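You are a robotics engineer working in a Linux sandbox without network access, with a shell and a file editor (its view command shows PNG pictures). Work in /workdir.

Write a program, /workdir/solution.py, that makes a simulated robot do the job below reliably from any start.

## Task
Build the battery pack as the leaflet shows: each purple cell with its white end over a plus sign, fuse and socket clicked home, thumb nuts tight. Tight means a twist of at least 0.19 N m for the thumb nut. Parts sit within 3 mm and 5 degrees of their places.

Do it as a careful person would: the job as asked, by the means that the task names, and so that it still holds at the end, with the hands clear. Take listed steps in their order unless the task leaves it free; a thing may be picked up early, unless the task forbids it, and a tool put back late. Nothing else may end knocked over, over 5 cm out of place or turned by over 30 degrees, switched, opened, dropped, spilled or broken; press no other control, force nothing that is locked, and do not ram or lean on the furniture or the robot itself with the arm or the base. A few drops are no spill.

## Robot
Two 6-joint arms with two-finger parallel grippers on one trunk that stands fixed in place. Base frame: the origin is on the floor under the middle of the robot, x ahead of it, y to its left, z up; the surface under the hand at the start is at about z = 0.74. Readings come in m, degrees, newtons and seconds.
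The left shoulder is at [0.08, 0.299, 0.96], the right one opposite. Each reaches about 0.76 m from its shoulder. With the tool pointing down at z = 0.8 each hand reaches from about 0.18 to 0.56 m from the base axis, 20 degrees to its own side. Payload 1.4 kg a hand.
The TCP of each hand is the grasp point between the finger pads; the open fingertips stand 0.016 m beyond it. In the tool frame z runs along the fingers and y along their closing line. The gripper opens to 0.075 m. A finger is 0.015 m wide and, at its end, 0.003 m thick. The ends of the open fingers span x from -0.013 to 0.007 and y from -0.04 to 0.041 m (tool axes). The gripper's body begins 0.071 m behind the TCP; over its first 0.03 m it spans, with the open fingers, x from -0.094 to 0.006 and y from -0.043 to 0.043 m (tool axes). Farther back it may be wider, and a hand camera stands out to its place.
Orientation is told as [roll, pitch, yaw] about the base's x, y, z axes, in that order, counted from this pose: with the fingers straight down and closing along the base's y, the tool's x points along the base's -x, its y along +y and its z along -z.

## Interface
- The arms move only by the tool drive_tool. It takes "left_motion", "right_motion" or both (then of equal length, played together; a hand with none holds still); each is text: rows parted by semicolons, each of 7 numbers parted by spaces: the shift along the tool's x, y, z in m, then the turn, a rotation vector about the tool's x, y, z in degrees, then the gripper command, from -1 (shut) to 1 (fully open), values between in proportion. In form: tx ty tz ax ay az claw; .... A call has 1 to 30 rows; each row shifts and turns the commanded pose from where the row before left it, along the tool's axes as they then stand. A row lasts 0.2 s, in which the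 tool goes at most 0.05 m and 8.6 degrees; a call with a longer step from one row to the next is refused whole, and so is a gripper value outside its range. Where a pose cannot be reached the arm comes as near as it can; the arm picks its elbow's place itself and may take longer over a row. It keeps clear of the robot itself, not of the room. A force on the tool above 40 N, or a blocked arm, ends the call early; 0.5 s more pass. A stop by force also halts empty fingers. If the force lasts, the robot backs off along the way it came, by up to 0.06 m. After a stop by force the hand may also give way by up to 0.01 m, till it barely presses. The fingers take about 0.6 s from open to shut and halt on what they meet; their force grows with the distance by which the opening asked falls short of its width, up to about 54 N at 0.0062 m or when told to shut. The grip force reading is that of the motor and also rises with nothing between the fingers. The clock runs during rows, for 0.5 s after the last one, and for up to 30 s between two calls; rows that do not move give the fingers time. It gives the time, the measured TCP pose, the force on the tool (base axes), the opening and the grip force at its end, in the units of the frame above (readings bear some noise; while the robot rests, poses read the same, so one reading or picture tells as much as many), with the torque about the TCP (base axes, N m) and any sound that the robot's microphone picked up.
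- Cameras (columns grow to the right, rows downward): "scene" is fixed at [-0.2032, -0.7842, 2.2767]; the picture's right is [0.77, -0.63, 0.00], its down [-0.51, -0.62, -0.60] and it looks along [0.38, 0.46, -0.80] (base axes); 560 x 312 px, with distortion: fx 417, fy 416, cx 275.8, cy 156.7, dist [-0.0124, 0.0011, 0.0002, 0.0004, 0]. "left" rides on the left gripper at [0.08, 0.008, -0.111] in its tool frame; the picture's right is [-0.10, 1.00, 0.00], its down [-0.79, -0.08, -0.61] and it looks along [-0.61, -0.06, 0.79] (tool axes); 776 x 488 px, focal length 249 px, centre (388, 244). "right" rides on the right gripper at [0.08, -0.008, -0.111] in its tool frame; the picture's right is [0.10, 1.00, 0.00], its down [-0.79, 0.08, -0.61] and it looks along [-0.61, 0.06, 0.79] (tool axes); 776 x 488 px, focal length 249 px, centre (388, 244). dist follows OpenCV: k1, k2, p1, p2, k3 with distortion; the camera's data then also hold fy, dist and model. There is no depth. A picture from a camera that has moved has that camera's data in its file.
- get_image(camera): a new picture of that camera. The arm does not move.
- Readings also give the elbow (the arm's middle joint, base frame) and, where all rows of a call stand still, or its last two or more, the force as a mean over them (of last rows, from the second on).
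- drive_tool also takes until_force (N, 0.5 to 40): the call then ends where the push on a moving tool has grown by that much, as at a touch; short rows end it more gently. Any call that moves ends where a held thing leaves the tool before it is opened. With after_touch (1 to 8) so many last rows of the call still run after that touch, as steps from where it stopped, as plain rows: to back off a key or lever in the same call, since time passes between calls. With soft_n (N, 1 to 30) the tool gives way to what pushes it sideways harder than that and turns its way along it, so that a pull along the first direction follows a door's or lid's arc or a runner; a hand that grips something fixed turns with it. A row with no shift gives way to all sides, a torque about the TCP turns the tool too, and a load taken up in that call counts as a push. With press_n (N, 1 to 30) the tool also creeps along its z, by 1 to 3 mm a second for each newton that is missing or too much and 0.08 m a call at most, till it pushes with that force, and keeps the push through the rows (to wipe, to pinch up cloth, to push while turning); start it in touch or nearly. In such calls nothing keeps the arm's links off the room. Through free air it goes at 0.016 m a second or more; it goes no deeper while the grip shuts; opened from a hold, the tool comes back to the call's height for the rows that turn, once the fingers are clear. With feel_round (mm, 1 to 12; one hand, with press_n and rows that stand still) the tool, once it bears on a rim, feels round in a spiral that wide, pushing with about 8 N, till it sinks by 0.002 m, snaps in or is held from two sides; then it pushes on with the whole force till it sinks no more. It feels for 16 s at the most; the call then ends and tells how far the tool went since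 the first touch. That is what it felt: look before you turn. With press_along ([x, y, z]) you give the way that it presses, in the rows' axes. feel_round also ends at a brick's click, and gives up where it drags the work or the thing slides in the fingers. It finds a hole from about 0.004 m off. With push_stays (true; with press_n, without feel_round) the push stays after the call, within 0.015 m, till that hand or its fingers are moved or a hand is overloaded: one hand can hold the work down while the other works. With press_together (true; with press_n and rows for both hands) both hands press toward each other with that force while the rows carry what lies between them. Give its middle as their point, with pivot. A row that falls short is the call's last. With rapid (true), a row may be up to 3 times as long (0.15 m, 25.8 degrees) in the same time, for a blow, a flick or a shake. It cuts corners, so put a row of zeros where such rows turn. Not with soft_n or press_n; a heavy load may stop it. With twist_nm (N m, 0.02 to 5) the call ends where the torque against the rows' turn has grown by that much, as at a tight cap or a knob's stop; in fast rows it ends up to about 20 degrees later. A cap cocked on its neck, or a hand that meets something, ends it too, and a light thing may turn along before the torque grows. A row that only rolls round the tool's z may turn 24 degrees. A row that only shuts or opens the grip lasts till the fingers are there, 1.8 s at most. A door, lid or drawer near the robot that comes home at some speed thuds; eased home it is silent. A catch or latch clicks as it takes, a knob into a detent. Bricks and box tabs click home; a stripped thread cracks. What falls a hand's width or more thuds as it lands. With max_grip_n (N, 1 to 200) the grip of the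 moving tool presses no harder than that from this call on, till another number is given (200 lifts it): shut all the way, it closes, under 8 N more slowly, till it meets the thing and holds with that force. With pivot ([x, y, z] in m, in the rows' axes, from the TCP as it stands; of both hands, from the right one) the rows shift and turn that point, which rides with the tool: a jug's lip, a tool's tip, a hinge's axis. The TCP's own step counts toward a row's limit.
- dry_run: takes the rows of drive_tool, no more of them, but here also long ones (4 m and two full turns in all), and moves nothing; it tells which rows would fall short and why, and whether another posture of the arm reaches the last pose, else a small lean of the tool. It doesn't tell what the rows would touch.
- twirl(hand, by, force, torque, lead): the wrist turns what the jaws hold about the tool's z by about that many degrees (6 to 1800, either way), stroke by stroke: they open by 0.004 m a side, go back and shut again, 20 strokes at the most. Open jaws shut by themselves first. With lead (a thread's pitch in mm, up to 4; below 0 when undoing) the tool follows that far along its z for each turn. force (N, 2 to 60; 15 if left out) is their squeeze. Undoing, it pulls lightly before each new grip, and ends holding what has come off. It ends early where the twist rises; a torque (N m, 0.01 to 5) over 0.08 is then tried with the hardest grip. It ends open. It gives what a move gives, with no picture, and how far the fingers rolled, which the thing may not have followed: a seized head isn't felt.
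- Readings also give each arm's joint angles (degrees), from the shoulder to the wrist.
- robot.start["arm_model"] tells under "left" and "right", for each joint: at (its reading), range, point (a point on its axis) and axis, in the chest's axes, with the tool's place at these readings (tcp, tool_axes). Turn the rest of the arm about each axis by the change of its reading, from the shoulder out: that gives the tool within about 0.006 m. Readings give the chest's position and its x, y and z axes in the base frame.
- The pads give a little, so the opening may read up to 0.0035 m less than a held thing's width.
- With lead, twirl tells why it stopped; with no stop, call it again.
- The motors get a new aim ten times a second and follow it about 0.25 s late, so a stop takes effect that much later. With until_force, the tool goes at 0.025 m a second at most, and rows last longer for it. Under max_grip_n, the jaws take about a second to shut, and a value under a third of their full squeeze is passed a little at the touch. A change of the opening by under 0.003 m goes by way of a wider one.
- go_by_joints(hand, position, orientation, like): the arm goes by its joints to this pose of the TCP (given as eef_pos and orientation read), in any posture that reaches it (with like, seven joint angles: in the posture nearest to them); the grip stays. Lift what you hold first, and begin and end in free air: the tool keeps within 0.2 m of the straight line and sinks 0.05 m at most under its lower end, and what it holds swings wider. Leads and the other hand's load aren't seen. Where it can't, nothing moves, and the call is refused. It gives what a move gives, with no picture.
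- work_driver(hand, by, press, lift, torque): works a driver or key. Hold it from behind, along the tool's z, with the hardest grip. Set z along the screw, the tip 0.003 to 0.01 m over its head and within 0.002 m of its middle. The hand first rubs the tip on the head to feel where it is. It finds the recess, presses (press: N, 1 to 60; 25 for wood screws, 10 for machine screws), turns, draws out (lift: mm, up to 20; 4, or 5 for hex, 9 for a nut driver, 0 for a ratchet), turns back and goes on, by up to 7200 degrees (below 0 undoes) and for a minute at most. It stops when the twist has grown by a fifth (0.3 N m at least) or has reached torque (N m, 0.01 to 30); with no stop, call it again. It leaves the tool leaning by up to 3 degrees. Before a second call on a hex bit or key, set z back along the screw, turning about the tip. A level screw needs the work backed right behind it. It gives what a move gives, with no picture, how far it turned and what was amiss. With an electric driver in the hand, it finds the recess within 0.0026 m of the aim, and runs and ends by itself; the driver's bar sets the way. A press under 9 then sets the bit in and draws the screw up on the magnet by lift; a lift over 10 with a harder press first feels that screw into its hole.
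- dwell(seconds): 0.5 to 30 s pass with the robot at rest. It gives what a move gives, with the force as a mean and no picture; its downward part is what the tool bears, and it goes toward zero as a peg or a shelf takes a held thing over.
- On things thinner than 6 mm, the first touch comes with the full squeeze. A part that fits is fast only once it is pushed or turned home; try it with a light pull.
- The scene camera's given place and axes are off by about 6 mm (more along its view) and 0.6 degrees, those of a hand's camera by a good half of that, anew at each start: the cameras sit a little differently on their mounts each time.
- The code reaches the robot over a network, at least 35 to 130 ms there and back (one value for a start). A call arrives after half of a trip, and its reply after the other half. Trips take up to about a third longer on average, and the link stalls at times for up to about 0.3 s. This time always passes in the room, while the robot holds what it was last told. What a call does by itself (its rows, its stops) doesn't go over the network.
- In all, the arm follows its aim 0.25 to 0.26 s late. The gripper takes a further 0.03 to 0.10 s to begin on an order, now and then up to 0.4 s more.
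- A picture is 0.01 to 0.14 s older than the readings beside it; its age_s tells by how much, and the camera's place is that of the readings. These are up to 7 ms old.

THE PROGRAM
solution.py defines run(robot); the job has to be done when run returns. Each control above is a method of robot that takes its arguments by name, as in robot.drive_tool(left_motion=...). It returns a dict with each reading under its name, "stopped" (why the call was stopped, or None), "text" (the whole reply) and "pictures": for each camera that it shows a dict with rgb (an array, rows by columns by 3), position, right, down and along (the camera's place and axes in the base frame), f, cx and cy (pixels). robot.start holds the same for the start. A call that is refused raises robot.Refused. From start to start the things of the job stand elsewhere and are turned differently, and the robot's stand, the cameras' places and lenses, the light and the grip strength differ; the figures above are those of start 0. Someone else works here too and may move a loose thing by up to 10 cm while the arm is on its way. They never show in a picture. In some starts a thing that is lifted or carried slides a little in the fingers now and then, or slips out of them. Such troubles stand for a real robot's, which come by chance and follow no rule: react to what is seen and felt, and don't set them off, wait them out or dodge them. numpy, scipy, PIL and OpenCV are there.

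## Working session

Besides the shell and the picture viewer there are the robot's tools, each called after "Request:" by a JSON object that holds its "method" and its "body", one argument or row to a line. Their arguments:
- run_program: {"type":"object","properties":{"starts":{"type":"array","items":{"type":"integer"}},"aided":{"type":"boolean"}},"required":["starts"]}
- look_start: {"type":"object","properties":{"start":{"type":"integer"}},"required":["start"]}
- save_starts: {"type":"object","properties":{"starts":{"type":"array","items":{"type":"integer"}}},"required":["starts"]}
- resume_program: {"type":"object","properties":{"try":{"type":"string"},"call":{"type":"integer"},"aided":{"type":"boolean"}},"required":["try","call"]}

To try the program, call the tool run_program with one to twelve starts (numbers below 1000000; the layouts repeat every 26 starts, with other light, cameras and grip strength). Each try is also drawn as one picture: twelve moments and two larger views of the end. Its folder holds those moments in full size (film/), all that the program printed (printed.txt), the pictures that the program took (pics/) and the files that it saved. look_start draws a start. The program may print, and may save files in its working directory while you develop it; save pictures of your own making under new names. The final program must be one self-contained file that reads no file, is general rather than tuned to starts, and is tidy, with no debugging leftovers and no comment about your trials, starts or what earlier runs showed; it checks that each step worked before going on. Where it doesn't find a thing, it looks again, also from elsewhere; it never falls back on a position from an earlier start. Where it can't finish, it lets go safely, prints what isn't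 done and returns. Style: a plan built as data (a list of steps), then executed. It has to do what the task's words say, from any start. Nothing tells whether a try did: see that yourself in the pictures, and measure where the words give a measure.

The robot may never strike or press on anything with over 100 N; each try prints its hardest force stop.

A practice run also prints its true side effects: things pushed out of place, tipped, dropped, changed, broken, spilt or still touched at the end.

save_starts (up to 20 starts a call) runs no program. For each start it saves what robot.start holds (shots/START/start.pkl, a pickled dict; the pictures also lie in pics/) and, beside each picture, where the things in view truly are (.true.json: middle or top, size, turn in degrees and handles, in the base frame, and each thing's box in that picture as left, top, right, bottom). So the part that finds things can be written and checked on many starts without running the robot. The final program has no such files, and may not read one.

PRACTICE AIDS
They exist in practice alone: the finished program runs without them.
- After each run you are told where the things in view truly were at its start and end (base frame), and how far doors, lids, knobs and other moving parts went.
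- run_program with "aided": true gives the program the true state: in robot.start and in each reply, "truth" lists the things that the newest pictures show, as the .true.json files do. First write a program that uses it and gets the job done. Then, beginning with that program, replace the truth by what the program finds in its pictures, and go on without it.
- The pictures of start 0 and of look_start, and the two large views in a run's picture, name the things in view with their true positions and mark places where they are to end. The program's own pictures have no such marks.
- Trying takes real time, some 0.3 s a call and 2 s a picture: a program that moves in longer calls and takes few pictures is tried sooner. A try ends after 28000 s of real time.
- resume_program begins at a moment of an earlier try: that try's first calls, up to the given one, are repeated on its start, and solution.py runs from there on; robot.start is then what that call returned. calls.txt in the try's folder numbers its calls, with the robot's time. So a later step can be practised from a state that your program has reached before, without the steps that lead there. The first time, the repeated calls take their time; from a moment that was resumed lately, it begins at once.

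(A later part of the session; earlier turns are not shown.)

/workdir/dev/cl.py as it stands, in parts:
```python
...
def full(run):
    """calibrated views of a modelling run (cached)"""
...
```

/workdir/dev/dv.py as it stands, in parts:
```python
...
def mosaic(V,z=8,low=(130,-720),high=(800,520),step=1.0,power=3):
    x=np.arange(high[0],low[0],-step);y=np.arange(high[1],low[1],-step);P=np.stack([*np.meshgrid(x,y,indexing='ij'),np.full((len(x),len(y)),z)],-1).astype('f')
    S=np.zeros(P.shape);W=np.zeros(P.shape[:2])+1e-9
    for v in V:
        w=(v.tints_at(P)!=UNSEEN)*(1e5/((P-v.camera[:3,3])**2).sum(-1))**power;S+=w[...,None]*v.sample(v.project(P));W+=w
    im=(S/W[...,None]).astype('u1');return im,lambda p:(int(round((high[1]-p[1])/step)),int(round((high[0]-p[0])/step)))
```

```bash
cd /workdir; cat solution.py; for f in rec dv t4 t5 t6 cl tf hfit; do echo "#### $f"; cat dev/$f.py; done; ls runs; ls shots/0; cat shots/0/pics/*scene.true.json 2>/dev/null | head -c 1500
```

```text
import sys; sys.path.insert(0,'/workdir/dev')
from t6 import run
#### rec
import pickle,numpy as np,cv2,glob,os,time
class Recorder:
    """logs calls and replies (pictures by number) so that a run can be replayed offline"""
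    def __init__(s,robot,n0=0):
        s._r=robot;s.start=robot.start;s.Refused=robot.Refused;s.f=open('rec.pkl','wb');s.n=n0;s._dump('start',{},robot.start);s.truth=robot.start.get('truth')
    def _dump(s,name,kw,r):
        r=dict(r)
        if r.get('pictures'): r['pictures']={k:{**p,'rgb':s.n if name!='start' else cv2.imencode('.png',p['rgb'])[1]} for k,p in r['pictures'].items()}
        pickle.dump((name,kw,r),s.f);s.f.flush()
    def __getattr__(s,name):
        def call(**kw):
            r=getattr(s._r,name)(**kw);s.n+=1;s._dump(name,kw,r);s.last=r
            if r.get('truth'): s.truth=r['truth']
            return r
        return call
def folder(run): return sorted(glob.glob('/workdir/runs/%s*'%run))[0] if not os.path.isdir(run) else run
def log(run):
    L=[];f=open(folder(run)+'/rec.pkl','rb')
    try:
        while 1: L.append(pickle.load(f))
    except (EOFError,pickle.UnpicklingError): pass
    F=sorted(glob.glob(folder(run)+'/pics/*.png'),key=lambda f:int(os.path.basename(f).split('_')[0]));G=[l for l in L if l[0]=='get_image']
    F=[f for f in F if not os.path.basename(f).startswith('000_')];F=F[len(F)-len(G):] if len(F)>len(G)+1 else F
    for l,f in zip(G,F): l[2]['pictures'][l[1]['camera']]['rgb']=f
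    for k,p in L[0][2].get('pictures',{}).items():
        if isinstance(p['rgb'],int): p['rgb']=folder(run)+'/pics/000_%s.png'%k
    return L
def fill(run,r):
    r=dict(r)
    if r.get('pictures'): r['pictures']={k:{**p,'rgb':np.ascontiguousarray(cv2.imread(p['rgb'])[...,::-1]) if isinstance(p['rgb'],str) else cv2.imdecode(p['rgb'],1)} for k,p in r['pictures'].items()}
    return r
class End(BaseException): pass
class Replay:
    class Refused(Exception): pass
    def __init__(s,run,stop=None): s.run=run;s.L=log(run);s.start=fill(run,s.L[0][2]);s.n=0;s.stop=stop
    def __getattr__(s,name):
        def call(**kw):
            k=s.n+1
            if name=='get_image':
                while k<len(s.L) and s.L[k][0]!=name: k+=1
            elif k<len(s.L) and s.L[k][0]=='get_image': return s.last
            if k>=len(s.L) or (s.stop and k>s.stop): raise End()
            s.n=k;r=fill(s.run,s.L[k][2])
            if name!='get_image': s.last=r
            return r
        return call
#### dv
import sys; sys.path.insert(0,'/workdir/dev/src')
from rec import *
from d_hand import *
from hfit import draw,sheet,dims
def load(run):
    """arms and all hand views of a run"""
    R=Replay(run);arms={s:Arm(R,s) for s in('left','right')};V=[]
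    for n,(name,kw,r) in enumerate(R.L):
        if name=='get_image' and kw['camera'] in arms:
            R.n=n-1;v=arms[kw['camera']].look();v.n=n;V.append(v)
        elif 'left_eef_pos' in r:
            for a in arms.values(): a.read(r)
    for a in arms.values():
        own=[v for v in V if v.arm is a];a.balance=colour_balance(own[:12])
        for v in own: a.situate(v)
    return arms,V
def truth(s):
    import json;T={}
    for f in glob.glob(f'/workdir/shots/{s}/pics/*.true.json'):
        for t in json.load(open(f))['things']: T[t['name'],tuple(t['centre'])]=t
    return [(t['name'],np.array(t['centre'])*1e3-[0,0,740],t) for t in T.values()]
PAL=np.array([(0,90,90),(255,0,255),(90,170,255),(170,255,255),(230,230,230),(110,100,70),(0,0,0),(255,0,0),(255,140,0),(255,255,0),(0,200,0),(0,0,255),(140,0,200)],'u1')
def mosaic(V,z=8,low=(130,-720),high=(800,520),step=1.0,power=3):
    x=np.arange(high[0],low[0],-step);y=np.arange(high[1],low[1],-step);P=np.stack([*np.meshgrid(x,y,indexing='ij'),np.full((len(x),len(y)),z)],-1).astype('f')
    S=np.zeros(P.shape);W=np.zeros(P.shape[:2])+1e-9
    for v in V:
        w=(v.tints_at(P)!=UNSEEN)*(1e5/((P-v.camera[:3,3])**2).sum(-1))**power;S+=w[...,None]*v.sample(v.project(P));W+=w
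    im=(S/W[...,None]).astype('u1');return im,lambda p:(int(round((high[1]-p[1])/step)),int(round((high[0]-p[0])/step)))
#### t4
import sys; sys.path.insert(0,'/workdir/dev/src')
from d_hand import *
from rec import Recorder
import time
SURVEY=[(y,x,f) for k,y in enumerate((430,220,20)) for x,f in [(250,-8),(380,0),(470,15),(520,30)][::1-2*(k%2)]]
def run(robot):
    robot=Recorder(robot);t=time.time()
    for side in('left','right'):
        a=Arm(robot,side);home=a.joints
        for k,(y,x,f) in enumerate(SURVEY):
            y=y-20 if side=='left' else -y-70
            az=np.degrees(np.arctan2(y-300*a.sign,x-60))
            for back in range(0,200,10):
                q=a.joints_for(tool_pose((x-back,y,190),az*.4,f))
                if slack(q)>8: break
            a.opening=(75,50,25,8)[k%4];a.follow(q,40);a.look()
            if a.stopped or back: print(side,k,back,a.stopped)
        a.opening=75;a.follow(home,40)
    print(time.time()-t)
#### t5
from dv import *
from f_calib import *
def calibrate(arms,V,verbose=True):
    t=time.time();arms=list(arms.values())
    info={a:measure_mount(a,[v for v in V if v.arm is a][:6]) for a in arms}
    if verbose: print('mount',[difference(a.mount,a.told_mount)*[1,1,1,57,57,57] for a in arms],round(time.time()-t,1))
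    cal=None
    for a in arms:
        own=[v for v in V if v.arm is a];M=[]
        for v in own:
            a.situate(v);M+=[(s,h,v) for s,h in Overhead([v],(300,-420),(720,320)).search(HOUSING_PATTERN,np.arange(-20,21,2),1,0)]
        M.sort(key=lambda m:-m[0]);F=[(Fit([v],HOUSING,h,stiffness(12,3),reaches=(7,5,3,1.5)),v,s) for s,h,v in M[:3]]
        if verbose: print([(v.n,round(s,2),round(f.share,2),f.count,f.pose[:3,3].round()) for f,v,s in F],round(time.time()-t,1))
        f,v,_=max(F,key=lambda x:x[0].share*x[0].support)
        cal=cal or Calibration(arms,info,shift(*f.pose[:2,3],JIG_LIFT)@turn(Z,heading(f.pose[:3,0])));cal.add(v,f)
    for rnd in range(2):
        for v in sorted(V,key=lambda v:min(np.abs(v.joints-s[0]).max() for s in cal.sightings[v.arm])):
            if v.sighting: continue
            cal.situate(v);f=Fit([v],HOUSING,cal.housing,stiffness(4,1),reaches=(5,3,1.5))
            if verbose: print('(%d %.2f %d)'%(v.n,f.share,f.count),end='')
            if f.share>.55 and f.support>120: cal.add(v,f)
    for v in V: cal.situate(v)
    print('\nH',cal.housing[:3,3],heading(cal.housing[:3,0]).round(2),round(time.time()-t,1))
    for a in arms: print(a.side,len(cal.sightings[a]),a.offsets,a.give,difference(a.base@shift(*a.model.foot),shift(*a.model.foot))*[1,1,1,57,57,57],np.sqrt((cal.misses(a)**2).mean()).round(2))
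    return cal
if __name__=='__main__':
    for run in sys.argv[1:]: calibrate(*load(run))
#### t6
import sys; sys.path.insert(0,'/workdir/dev/src')
from g_scene import *
from rec import Recorder
from t4 import SURVEY
from t5 import calibrate
from dv import truth
import time,os,pickle
class T:
    def __init__(s,shape,pose): s.shape,s.pose=shape,pose
    def bounds(s):
        p=apply(s.pose,s.shape.points);return p.min(0),p.max(0)
def go(sc,a,q):
    w=sc.way(a,q,hand_points(75.));a.follow(w,40)
    if a.stopped: print('STOP',a.stopped)
def run(robot):
    start=int(os.getcwd().split('start')[-1]);robot=Recorder(robot);t=time.time();V=[];arms={s:Arm(robot,s) for s in('left','right')};park={}
    for side,a in arms.items():
        park[a]=a.joints_for(tool_pose((230,470*a.sign,230),40*a.sign))
        for k,(y,x,f) in enumerate(SURVEY):
            y=y-20 if side=='left' else -y-70
            az=np.degrees(np.arctan2(y-300*a.sign,x-60))
            q=a.joints_for(tool_pose((x,y,190),az*.4,f))
            a.opening=(75,50,25,8)[k%4];a.follow(q,40);V.append(a.look());V[-1].n=robot.n
        a.opening=75;a.follow(park[a],40)
    cal=calibrate(arms,V,False);H=cal.housing
    sc=Scene();sc.things=[T(HOUSING,H),T(Shape([box((135,200),(-900,900),(0,300),(0,0,0),50)]),shift(H[0,3]))]
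    TR=truth(start%26)
    for n,c,d in TR: sc.things.append(T(Shape([box(*[(-500*x,500*x) for x in d['size'][:2]],(0,d['foot_top_z'][1]*1e3-738),(0,0,0),20)] if d['tilt']<5 else [box((-35,35),(-35,35),(0,d['foot_top_z'][1]*1e3-738),(0,0,0),20)]),shift(*c[:2])@turn(Z,d['yaw'])))
    o=Overhead([],(100,-800),(900,600),5);hm=np.zeros((len(o.x),len(o.y)));hm[o.x>H[0,3]+130]=300;hm[:,o.y<H[1,3]-520]=100;sc.tall=o,hm
    for a in arms.values():
        Q=np.vstack([sc.viewpoints(a,apply(H,(0,y,15)),[(40,0,70),(45,0,130),(50,0,200)])[0] for y in(-90,0,90)])
        done=[v.joints for v in V if v.arm is a];ch=[]
        for k in range(10):
            d=np.min([np.linalg.norm((Q-q)*[2,1.5,1,1,1,.7],axis=1) for q in done+ch],0);ch.append(Q[d.argmax()])
        while ch:
            q=ch.pop(np.argmin([np.abs(q-a.joints).sum() for q in ch]));go(sc,a,q);v=a.look();v.n=robot.n;V.append(v)
            f=Fit([v],HOUSING,cal.housing,stiffness(6,2),reaches=(9,6,3,1.5));print('(%.2f %d)'%(f.share,f.count),end='')
            if f.share>.55 and f.support>120: cal.add(v,f)
        go(sc,a,park[a])
    print('\nH',cal.housing[:3,3],heading(cal.housing[:3,0]).round(2),round(time.time()-t,1))
    for a in arms.values(): print(a.side,len(cal.sightings[a]),a.offsets,a.give,np.sqrt((cal.misses(a)**2).mean()).round(2))
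    if start not in (4,5): return
    H=cal.housing;tg=[(n,c) for n,c,d in TR if n in('fuse','output socket','thumb nut','control board')]
    for n,c,d in TR:
        u=turn(Z,d['yaw'])[:3,0]
        if n=='pack lid': tg+=[(n,c+130*u),(n,c),(n,c-130*u)]
        if n=='hold-down bar': tg+=[(n,c+60*u),(n,c-60*u)]
    tg+=[('plates',np.mean([c for n,c,d in TR if n=='contact plate'],0)),('tray',np.mean([c for n,c,d in TR if n=='battery cell' and c[2]>11],0)),('hous',apply(H,(0,-90,20))),('hous',apply(H,(0,120,20))),('mat',apply(H,(10,-280,10)))]
    tags={}
    for a in arms.values():
        for n,c in sorted(tg,key=lambda t:-t[1][1]*a.sign):
            if (c[1]>0)!=(a.sign>0): continue
            Q,C=sc.viewpoints(a,c,[(65,0,-10),(60,0,15),(50,0,40),(40,0,70)]);ch=[]
            if not len(Q): print('none',n);continue
            D=C[:,:3,3]-c;dist=np.linalg.norm(D,axis=1);D=unit(D)
            for k in range(5):
                s=-dist/200+(np.min([np.linalg.norm(D-D[j],axis=1) for j in ch],0) if ch else 0);ch.append(s.argmax())
            for j in sorted(ch,key=lambda j:Q[j,5]):
                go(sc,a,Q[j]);a.look();tags[robot.n]=n,c
        go(sc,a,park[a])
    pickle.dump(tags,open('tags.pkl','wb'));print(time.time()-t)
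#### cl
from t5 import *
def full(run):
    """calibrated views of a modelling run (cached)"""
    arms,V=load(run);f=f'/tmp/cal_{run}.pkl'
    if os.path.exists(f):
        H,A,C=pickle.load(open(f,'rb'))
        for a,p in zip(arms.values(),A): a.offsets,a.give,a.mount,a.base=p
        for v,c in zip(V,C): v.arm.situate(v);v.camera,v.sighting=c
    else:
        cal=calibrate(arms,V[:24],False)
        for v in V[24:]:
            cal.situate(v);f_=Fit([v],HOUSING,cal.housing,stiffness(4,1.2),reaches=(8,5,3,1.5))
            if f_.share>.48 and f_.support>150: cal.add(v,f_)
        for v in V: cal.situate(v)
        H=cal.housing;pickle.dump((H,[(a.offsets,a.give,a.mount,a.base) for a in arms.values()],[(v.camera,v.sighting) for v in V]),open(f,'wb'))
        print(H[:3,3],[(len(cal.sightings[a]),np.sqrt((cal.misses(a)**2).mean()).round(2)) for a in arms.values()])
    t=folder(run)+'/tags.pkl';tags=pickle.load(open(t,'rb')) if os.path.exists(t) else {}
    for v in V: v.tag=tags.get(v.n,(None,None))
    return arms,V,H
def crop(v,c,half,size=300,up=True):
    """rectified picture: a virtual camera aimed at c, half mm to each side, z up"""
    e=v.camera[:3,3];z=unit(c-e);x=unit(np.cross(z,Z));y=np.cross(z,x);d=np.linalg.norm(c-e)
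    hx,hy=np.broadcast_to(half,2);g=(np.arange(size)+.5)/size*2-1;n=int(size*hy/hx);gy=(np.arange(n)+.5)/n*2-1
    P=c+hx*g[None,:,None]*x+hy*gy[:,None,None]*y;px=v.project(P).astype('f')
    im=cv2.remap(v.raw if hasattr(v,'raw') else v.rgb,px[...,0],px[...,1],cv2.INTER_CUBIC)
    def proj(Q):
        Q=Q-e;Q=Q*d/(Q@z)[...,None];return np.stack([(Q@x/hx+1)*size/2-.5,(Q@y/hy+1)*n/2-.5],-1)
    return np.ascontiguousarray(im),proj
def overlay(v,c,half,shape,at,others=(),size=300,reach=1.5):
    im,proj=crop(v,c,half,size);e=Edges(v,shape,at,others,most=3000);e.search(at,reach)
    if len(e.points):
      for p,w,d in zip(proj(apply(at,e.points)),e.weight,e.misses(at)):
        cv2.circle(im,tuple((p*16).astype(int)),9,(0,255,0) if w>.3 and abs(d)<.6 else (255,0,0) if w>.3 else (255,0,255),-1,cv2.LINE_AA,4)
    return im
if __name__=='__main__':
    for r in sys.argv[1:]: full(r)
#### tf
from cl import *
from h_find import *
import a_geom
NAMES={'cell':'battery cell','blue plate':'contact plate','red plate':'contact plate','bar':'hold-down bar','lid':'pack lid','socket':'output socket','board':'control board','nut':'thumb nut','fuse':'fuse'}
def compare(things,s,verbose=True):
    T=truth(s);pairs=[]
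    for n,c,d in T:
        C=[t for t in things if NAMES.get(t.kind.name)==n]
        if C: pairs.append((min(C,key=lambda t:np.linalg.norm(t.place-c)),c,d))
        else: print('MISSING',n)
    A=np.array([t.place for t,c,d in pairs]);B=np.array([c for t,c,d in pairs]);g=np.linalg.norm(A-B,axis=1)<30
    J=np.vstack([[[1,0,-b[1]],[0,1,b[0]]] for b in B[g]]);x=np.linalg.lstsq(J,(A-B)[g,:2].ravel(),rcond=None)[0];print('frame',x[:2],x[2]*57.3)
    print(' | '.join('%s %s %d'%(t.kind.name[:4],(t.place-c-[x[0]-x[2]*c[1],x[1]+x[2]*c[0],0]).round().astype(int),(heading(t.pose[:3,0] if t.kind is not FUSE else t.pose[:3,0])-d['yaw']-x[2]*57.3+90+180)%360-180) for t,c,d in pairs))
if __name__=='__main__':
    if sys.argv[2:3]==['v']: a_geom.LOG.append(print)
    run=sys.argv[1];arms,V,H=full(run);V=V[:44];t=time.time()
    sc=Scene();sc.things=[Thing(CASE,H)];o=Overhead(V,(130,-750),(H[0,3]+170,520))
    find(sc,o,{MAT:1,TRAY:1});print(time.time()-t)
    find(sc,o,{RED_PLATE:1,BLUE_PLATE:1,CELL:8,FUSE:1,NUT:4,SOCKET:1,BOARD:1});find(sc,o,{BAR:1,LID:1});print(time.time()-t,len(sc.things))
    compare(sc.things,int(run.split('start')[1])%26)
    ims=[]
    for t in sc.things:
        if t.kind.name in sys.argv[3:]:
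            W=best_views(V,t.place,4);oth=sc.around(t.place,100,[t]);f=locate(sc,t,W,3,3,False);print(t.kind.name,t.pose[:3],[(a[:3,3]-t.place).round(1) for a in f.own])
            ims+=[overlay(v,t.place,np.array([.75,.55])*max(t.kind.size.max(),50),t.kind.shape,a,oth,300) for v,a in zip(W,f.own)]
    if ims: sheet(ims,4)
#### hfit
import sys; sys.path.insert(0,'/workdir/dev/src')
from c_vision import *
import pickle,json,time
np.set_printoptions(suppress=True,precision=2,linewidth=170)
G,K,RED,BLUE,W,ST=(185,188,192),(22,22,24),(200,50,45),(40,75,170),(200,203,208),(215,215,220)
FL=(140,142,146)
P0=dict(L=155.6,Wd=42,wi=39,zb=3.5,zf=7.5,zw=30,ze=43,yl=137.4,yn=129,zn=43,nx=10.6,znb=27,c0=116.8,rh=1,rx=32.5,zr=15.5,p0=-49.6,p1=-54.7,p2=-57.8,zp=37.5,zp2=37.5,yr=-129.2,
 sx=27,sy=142,sr=3,zs=58,px=30.2,py0=-67.6,py1=-118,zso=18,b0=-64,b1=-123,bx0=-.3,bx1=4.6,zbr=18,f0=-68.7,f1=-79.2,fx0=-8.2,fx1=-36,zh=17.5,k0=-88,k1=-117,kx=-19.3,kt=2.6,zk=23.5,
 lw=7.5,l0=3.7,l1=30,pc=13,pl=5.3,pw=1.15,BL=173,BW=58,j0=156.5,j1=167,jx=49,zj=15,jy=132,jx0=43,jx1=54,bz=22,pxw=39,nxw=42,sor=4)
def housing(p):
    globals().update({'_'+k:v for k,v in p.items()})
    S=[box((-_BW,_BW),(-_BL,_BL),(0,_zb),(150,152,155),6),box((-_wi,_wi),(_yr,_yn),(_zb,_zf),FL,0),
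       box((-_Wd,_Wd),(_yl,_L),(_zb,_ze),G,3),box((-_Wd,_Wd),(-_L,_yr),(_zb,_ze),G,3),
       box((-_Wd,_Wd),(_yn,_yl),(_zb,_znb),G),box((-_wi,_wi),(_p1,_p0),(_zf,_znb),G),box((-_wi,_wi),(_p2,_p1),(_zf,_zp2),G),
       box((_bx0,_bx1),(_b1,_b0),(_zf,_zbr),G),box((_fx1,_fx0),(_f1,_f0),(_zf,_zh),K,2),
       box((-_wi,_kx),(_k0-_kt,_k0),(_zf,_zk),G,2),box((-_wi,_kx),(_k1,_k1+_kt),(_zf,_zk),G,2),box((_kx-_kt,_kx),(_k1,_k0),(_zf,_zk),G,2)]
    for s,c in((1,BLUE),(-1,RED)):
        S+=[box((s*_wi,s*_Wd),(_yr,_yn),(_zb,_zw),G,5),box((s*_nx,s*_nxw),(_yn,_yl),(_znb,_zn),G,3),box((s*_nx,s*_pxw),(_p1,_p0),(_znb,_zp),G,3),
            box((s*_wi,s*_Wd),(_p0,_yn),(_zw,_zw+.1),c,5),
            box((-_jx,_jx),(s*_j0,s*_j1),(_zb,_zj),K)]
        for t in(1,-1): S+=[rod(2,(s*_sx,t*_sy),_sr,(_ze,_zs),ST,2),box((s*_jx0,s*_jx1),(t*_jy,t*_j0),(_zb,_zj),K)]
    for y in(_py0,_py1): S+=[rod(2,(_px,y),_sor,(_zf,_zso),G)]
    for i in range(8):
        y=_c0-22*i;s=(1,1,-1,-1)[i%4]
        S+=[box((s*_l0,s*_l1),(y-_lw,y+_lw),(_zf,_zf+.1),K,3),box((s*_pc-_pl,s*_pc+_pl),(y-_pw,y+_pw),(_zf,_zf+.15),W,2.5),box((s*_pc-_pw,s*_pc+_pw),(y-_pl,y+_pl),(_zf,_zf+.2),W,2.5)]
    for i in range(9):
        y=_c0+11-22*i;S+=[box((-_rx,_rx),(y-_rh,y+_rh),(_zf,_zr),G,5)]
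    return Shape(S)
def draw(v,E,at,sc=2,roi=None,rot=True):
    im=cv2.resize(v.rgb,None,fx=sc,fy=sc,interpolation=cv2.INTER_CUBIC)
    for e,a in zip(E,at):
        px=v.project(apply(a,e.points));m=e.misses(a)
        for p,n,w,d in zip(px,e.normals,e.weight,m):
            c=(0,255,0) if w>.3 and abs(d)<.6 else (255,255,0) if w>.3 else (255,0,255);t=np.array([-n[1],n[0]])*.5
            cv2.line(im,*[tuple((((p+k*t)+.5)*sc*16-8).astype(int)) for k in(1,-1)],c,1,cv2.LINE_AA,4)
    if roi is None:
        px=np.vstack([v.project(apply(a,e.points)) for e,a in zip(E,at)]);roi=(*np.maximum(px.min(0)-12,0).astype(int),*(px.max(0)+12).astype(int))
    im=im[int(roi[1]*sc):int(roi[3]*sc),int(roi[0]*sc):int(roi[2]*sc)]
    return np.ascontiguousarray(im[::-1,::-1]) if rot else im
def sheet(ims,cols,name='a'):
    H=max(i.shape[0] for i in ims);W=max(i.shape[1] for i in ims)
    ims=[np.pad(i,((0,H-i.shape[0]),(0,W-i.shape[1]),(0,0))) for i in ims]
    while len(ims)%cols: ims.append(ims[0]*0)
    cv2.imwrite(f'/workdir/v/{name}.png',np.vstack([np.hstack(ims[i:i+cols]) for i in range(0,len(ims),cols)])[...,::-1])
import a_geom
def dims(build,p,items,reach,free,fixed=(),sig=3,show=False):
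    """items: [view,pose,others]; joint step in dimensions and (if free) per-item poses"""
    keys=[k for k in p if k not in fixed];counts=[];oa=a_geom.along
    sh=build(p);alt=[]
    for k in keys:
        for h in(1e-4,-1e-4):
            s=build({**p,k:p[k]+h})
            if len(s.points)==len(sh.points) and len(s.spine)==len(sh.spine): break
        alt.append((s,h))
    H=np.eye(len(keys))/sig**2;g=np.zeros(len(keys));back=[];tot=[0,0]
    for it in items:
        v,at,oth=it[:3];e=Edges(v,sh,at,oth,most=1500)
        if len(e.points)<5: back.append(None);continue
        e.search(at,reach);m=e.misses(at);w=e.weight/(1+(m/(.45*reach))**2)**2;tot[0]+=e.support(at);tot[1]+=len(m)
        eye=(inv(at)@v.camera)[:3,3];f=lambda P,a=at:(v.project(apply(a,P))*e.normals).sum(1);f0=f(e.points)
        Jd=np.array([(f(s.outline(eye)[0][e.index])-f0)/h for s,h in alt]).T
        Jp=np.array([(f(e.points,nudged(at,d*1e-5))-f0)/1e-5 for d in np.eye(6)]).T
        A=np.linalg.inv((Jp.T*w)@Jp+free);B=(Jp.T*w)@Jd;gp=-(Jp.T*w)@m
        H+=(Jd.T*w)@Jd-B.T@A@B;g+=-(Jd.T*w)@m-B.T@A@gp;back.append((A,B,gp))
    d=np.linalg.solve(H,g);sd=np.sqrt(np.diag(np.linalg.inv(H)))
    for it,b in zip(items,back):
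        if b: it[1]=nudged(it[1],b[0]@(b[2]-b[1]@d))
    p={**p,**{k:p[k]+x for k,x in zip(keys,d)}}
    if show: print('share %.3f n %d step %.2f'%(tot[0]/tot[1],tot[1],np.abs(d).max()))
    if show: print(' '.join('%s=%.2f%s'%(k,p[k],'' if s<.15 else '(%.1f)'%s) for k,s in zip(keys,sd)))
    return p
002_start1
003_start0
004_start5
005_start5
006_start5
007_start5
008_start0
009_start2
009_start5
010_start4
011_start4
012_start4
013_start4
014_start0
014_start4
014_start5
015_start0
015_start2
015_start4
015_start5
pics
start.pkl
{"time_s": 0.0, "things": [{"name": "battery cell", "centre": [0.485, 0.399, 0.753], "size": [0.018, 0.065, 0.018], "yaw": -82.0, "tilt": 0, "foot_top_z": [0.744, 0.762], "box": [226, 116, 238, 126]}, {"name": "battery cell", "centre": [0.491, 0.358, 0.753], "size": [0.018, 0.065, 0.018], "yaw": -82.0, "tilt": 0, "foot_top_z": [0.744, 0.762], "box": [232, 121, 245, 131]}, {"name": "battery cell", "centre": [0.497, 0.316, 0.753], "size": [0.018, 0.065, 0.018], "yaw": -82.0, "tilt": 0, "foot_top_z": [0.744, 0.762], "box": [238, 125, 250, 135]}, {"name": "battery cell", "centre": [0.67, 0.145, 0.749], "size": [0.018, 0.065, 0.018], "yaw": 147.0, "tilt": 0, "foot_top_z": [0.74, 0.758], "box": [293, 129, 298, 141]}, {"name": "battery cell", "centre": [0.406, 0.388, 0.753], "size": [0.018, 0.065, 0.018], "yaw": -82.0, "tilt": 0, "foot_top_z": [0.744, 0.762], "box": [213, 125, 227, 135]}, {"name": "battery cell", "centre": [0.412, 0.347, 0.753], "size": [0.018, 0.065, 0.018], "yaw": -82.0, "tilt": 0, "foot_top_z": [0.744, 0.762], "box": [220, 130, 232, 140]}, {"name": "battery cell", "centre": [0.418, 0.305, 0.753], "size": [0.018, 0.065, 0.018], "yaw": -82.0, "tilt": 0, "foot_top_z": [0.744, 0.762], "box": [226, 135, 238, 145]}, {"name": "battery cell",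 "centre": [0.437, 0.178, 0.749], "size": [0.018, 0.065, 0.018], "yaw": -112.0, "tilt": 101, "foot_top_z": [0.739, 0.76], "box": [245, 152, 259, 158]}, {"name": "contact plate", "centre": [0.606, 0.31, 0.761], "size": [0.179, 0.005, 
```

View /workdir/start0/pics/000_scene.png

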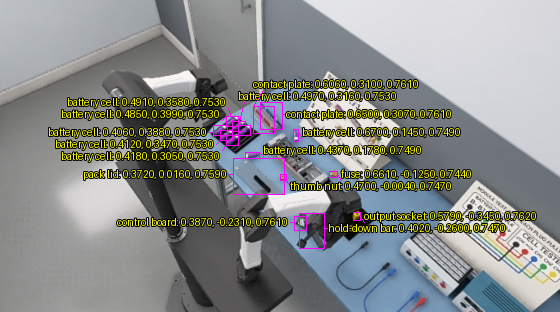

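```bash
cd /workdir/dev; export OMP_NUM_THREADS=1 OPENBLAS_NUM_THREADS=1; cat > mo.py <<'E'
from cl import *
run=sys.argv[1];arms,V,H=full(run)
im,f=mosaic(V[:44],8,low=(120,-760),high=(820,520),step=1.0);cv2.imwrite('/workdir/v/a.png',im[...,::-1])
E
time python mo.py 015_start0; ls /tmp/cal_*
```

```text
/tmp/cal_015_start0.pkl
/tmp/cal_015_start2.pkl
/tmp/cal_015_start4.pkl
/tmp/cal_015_start5.pkl
real	0m18.835s
user	0m17.174s
sys	0m2.168s
```

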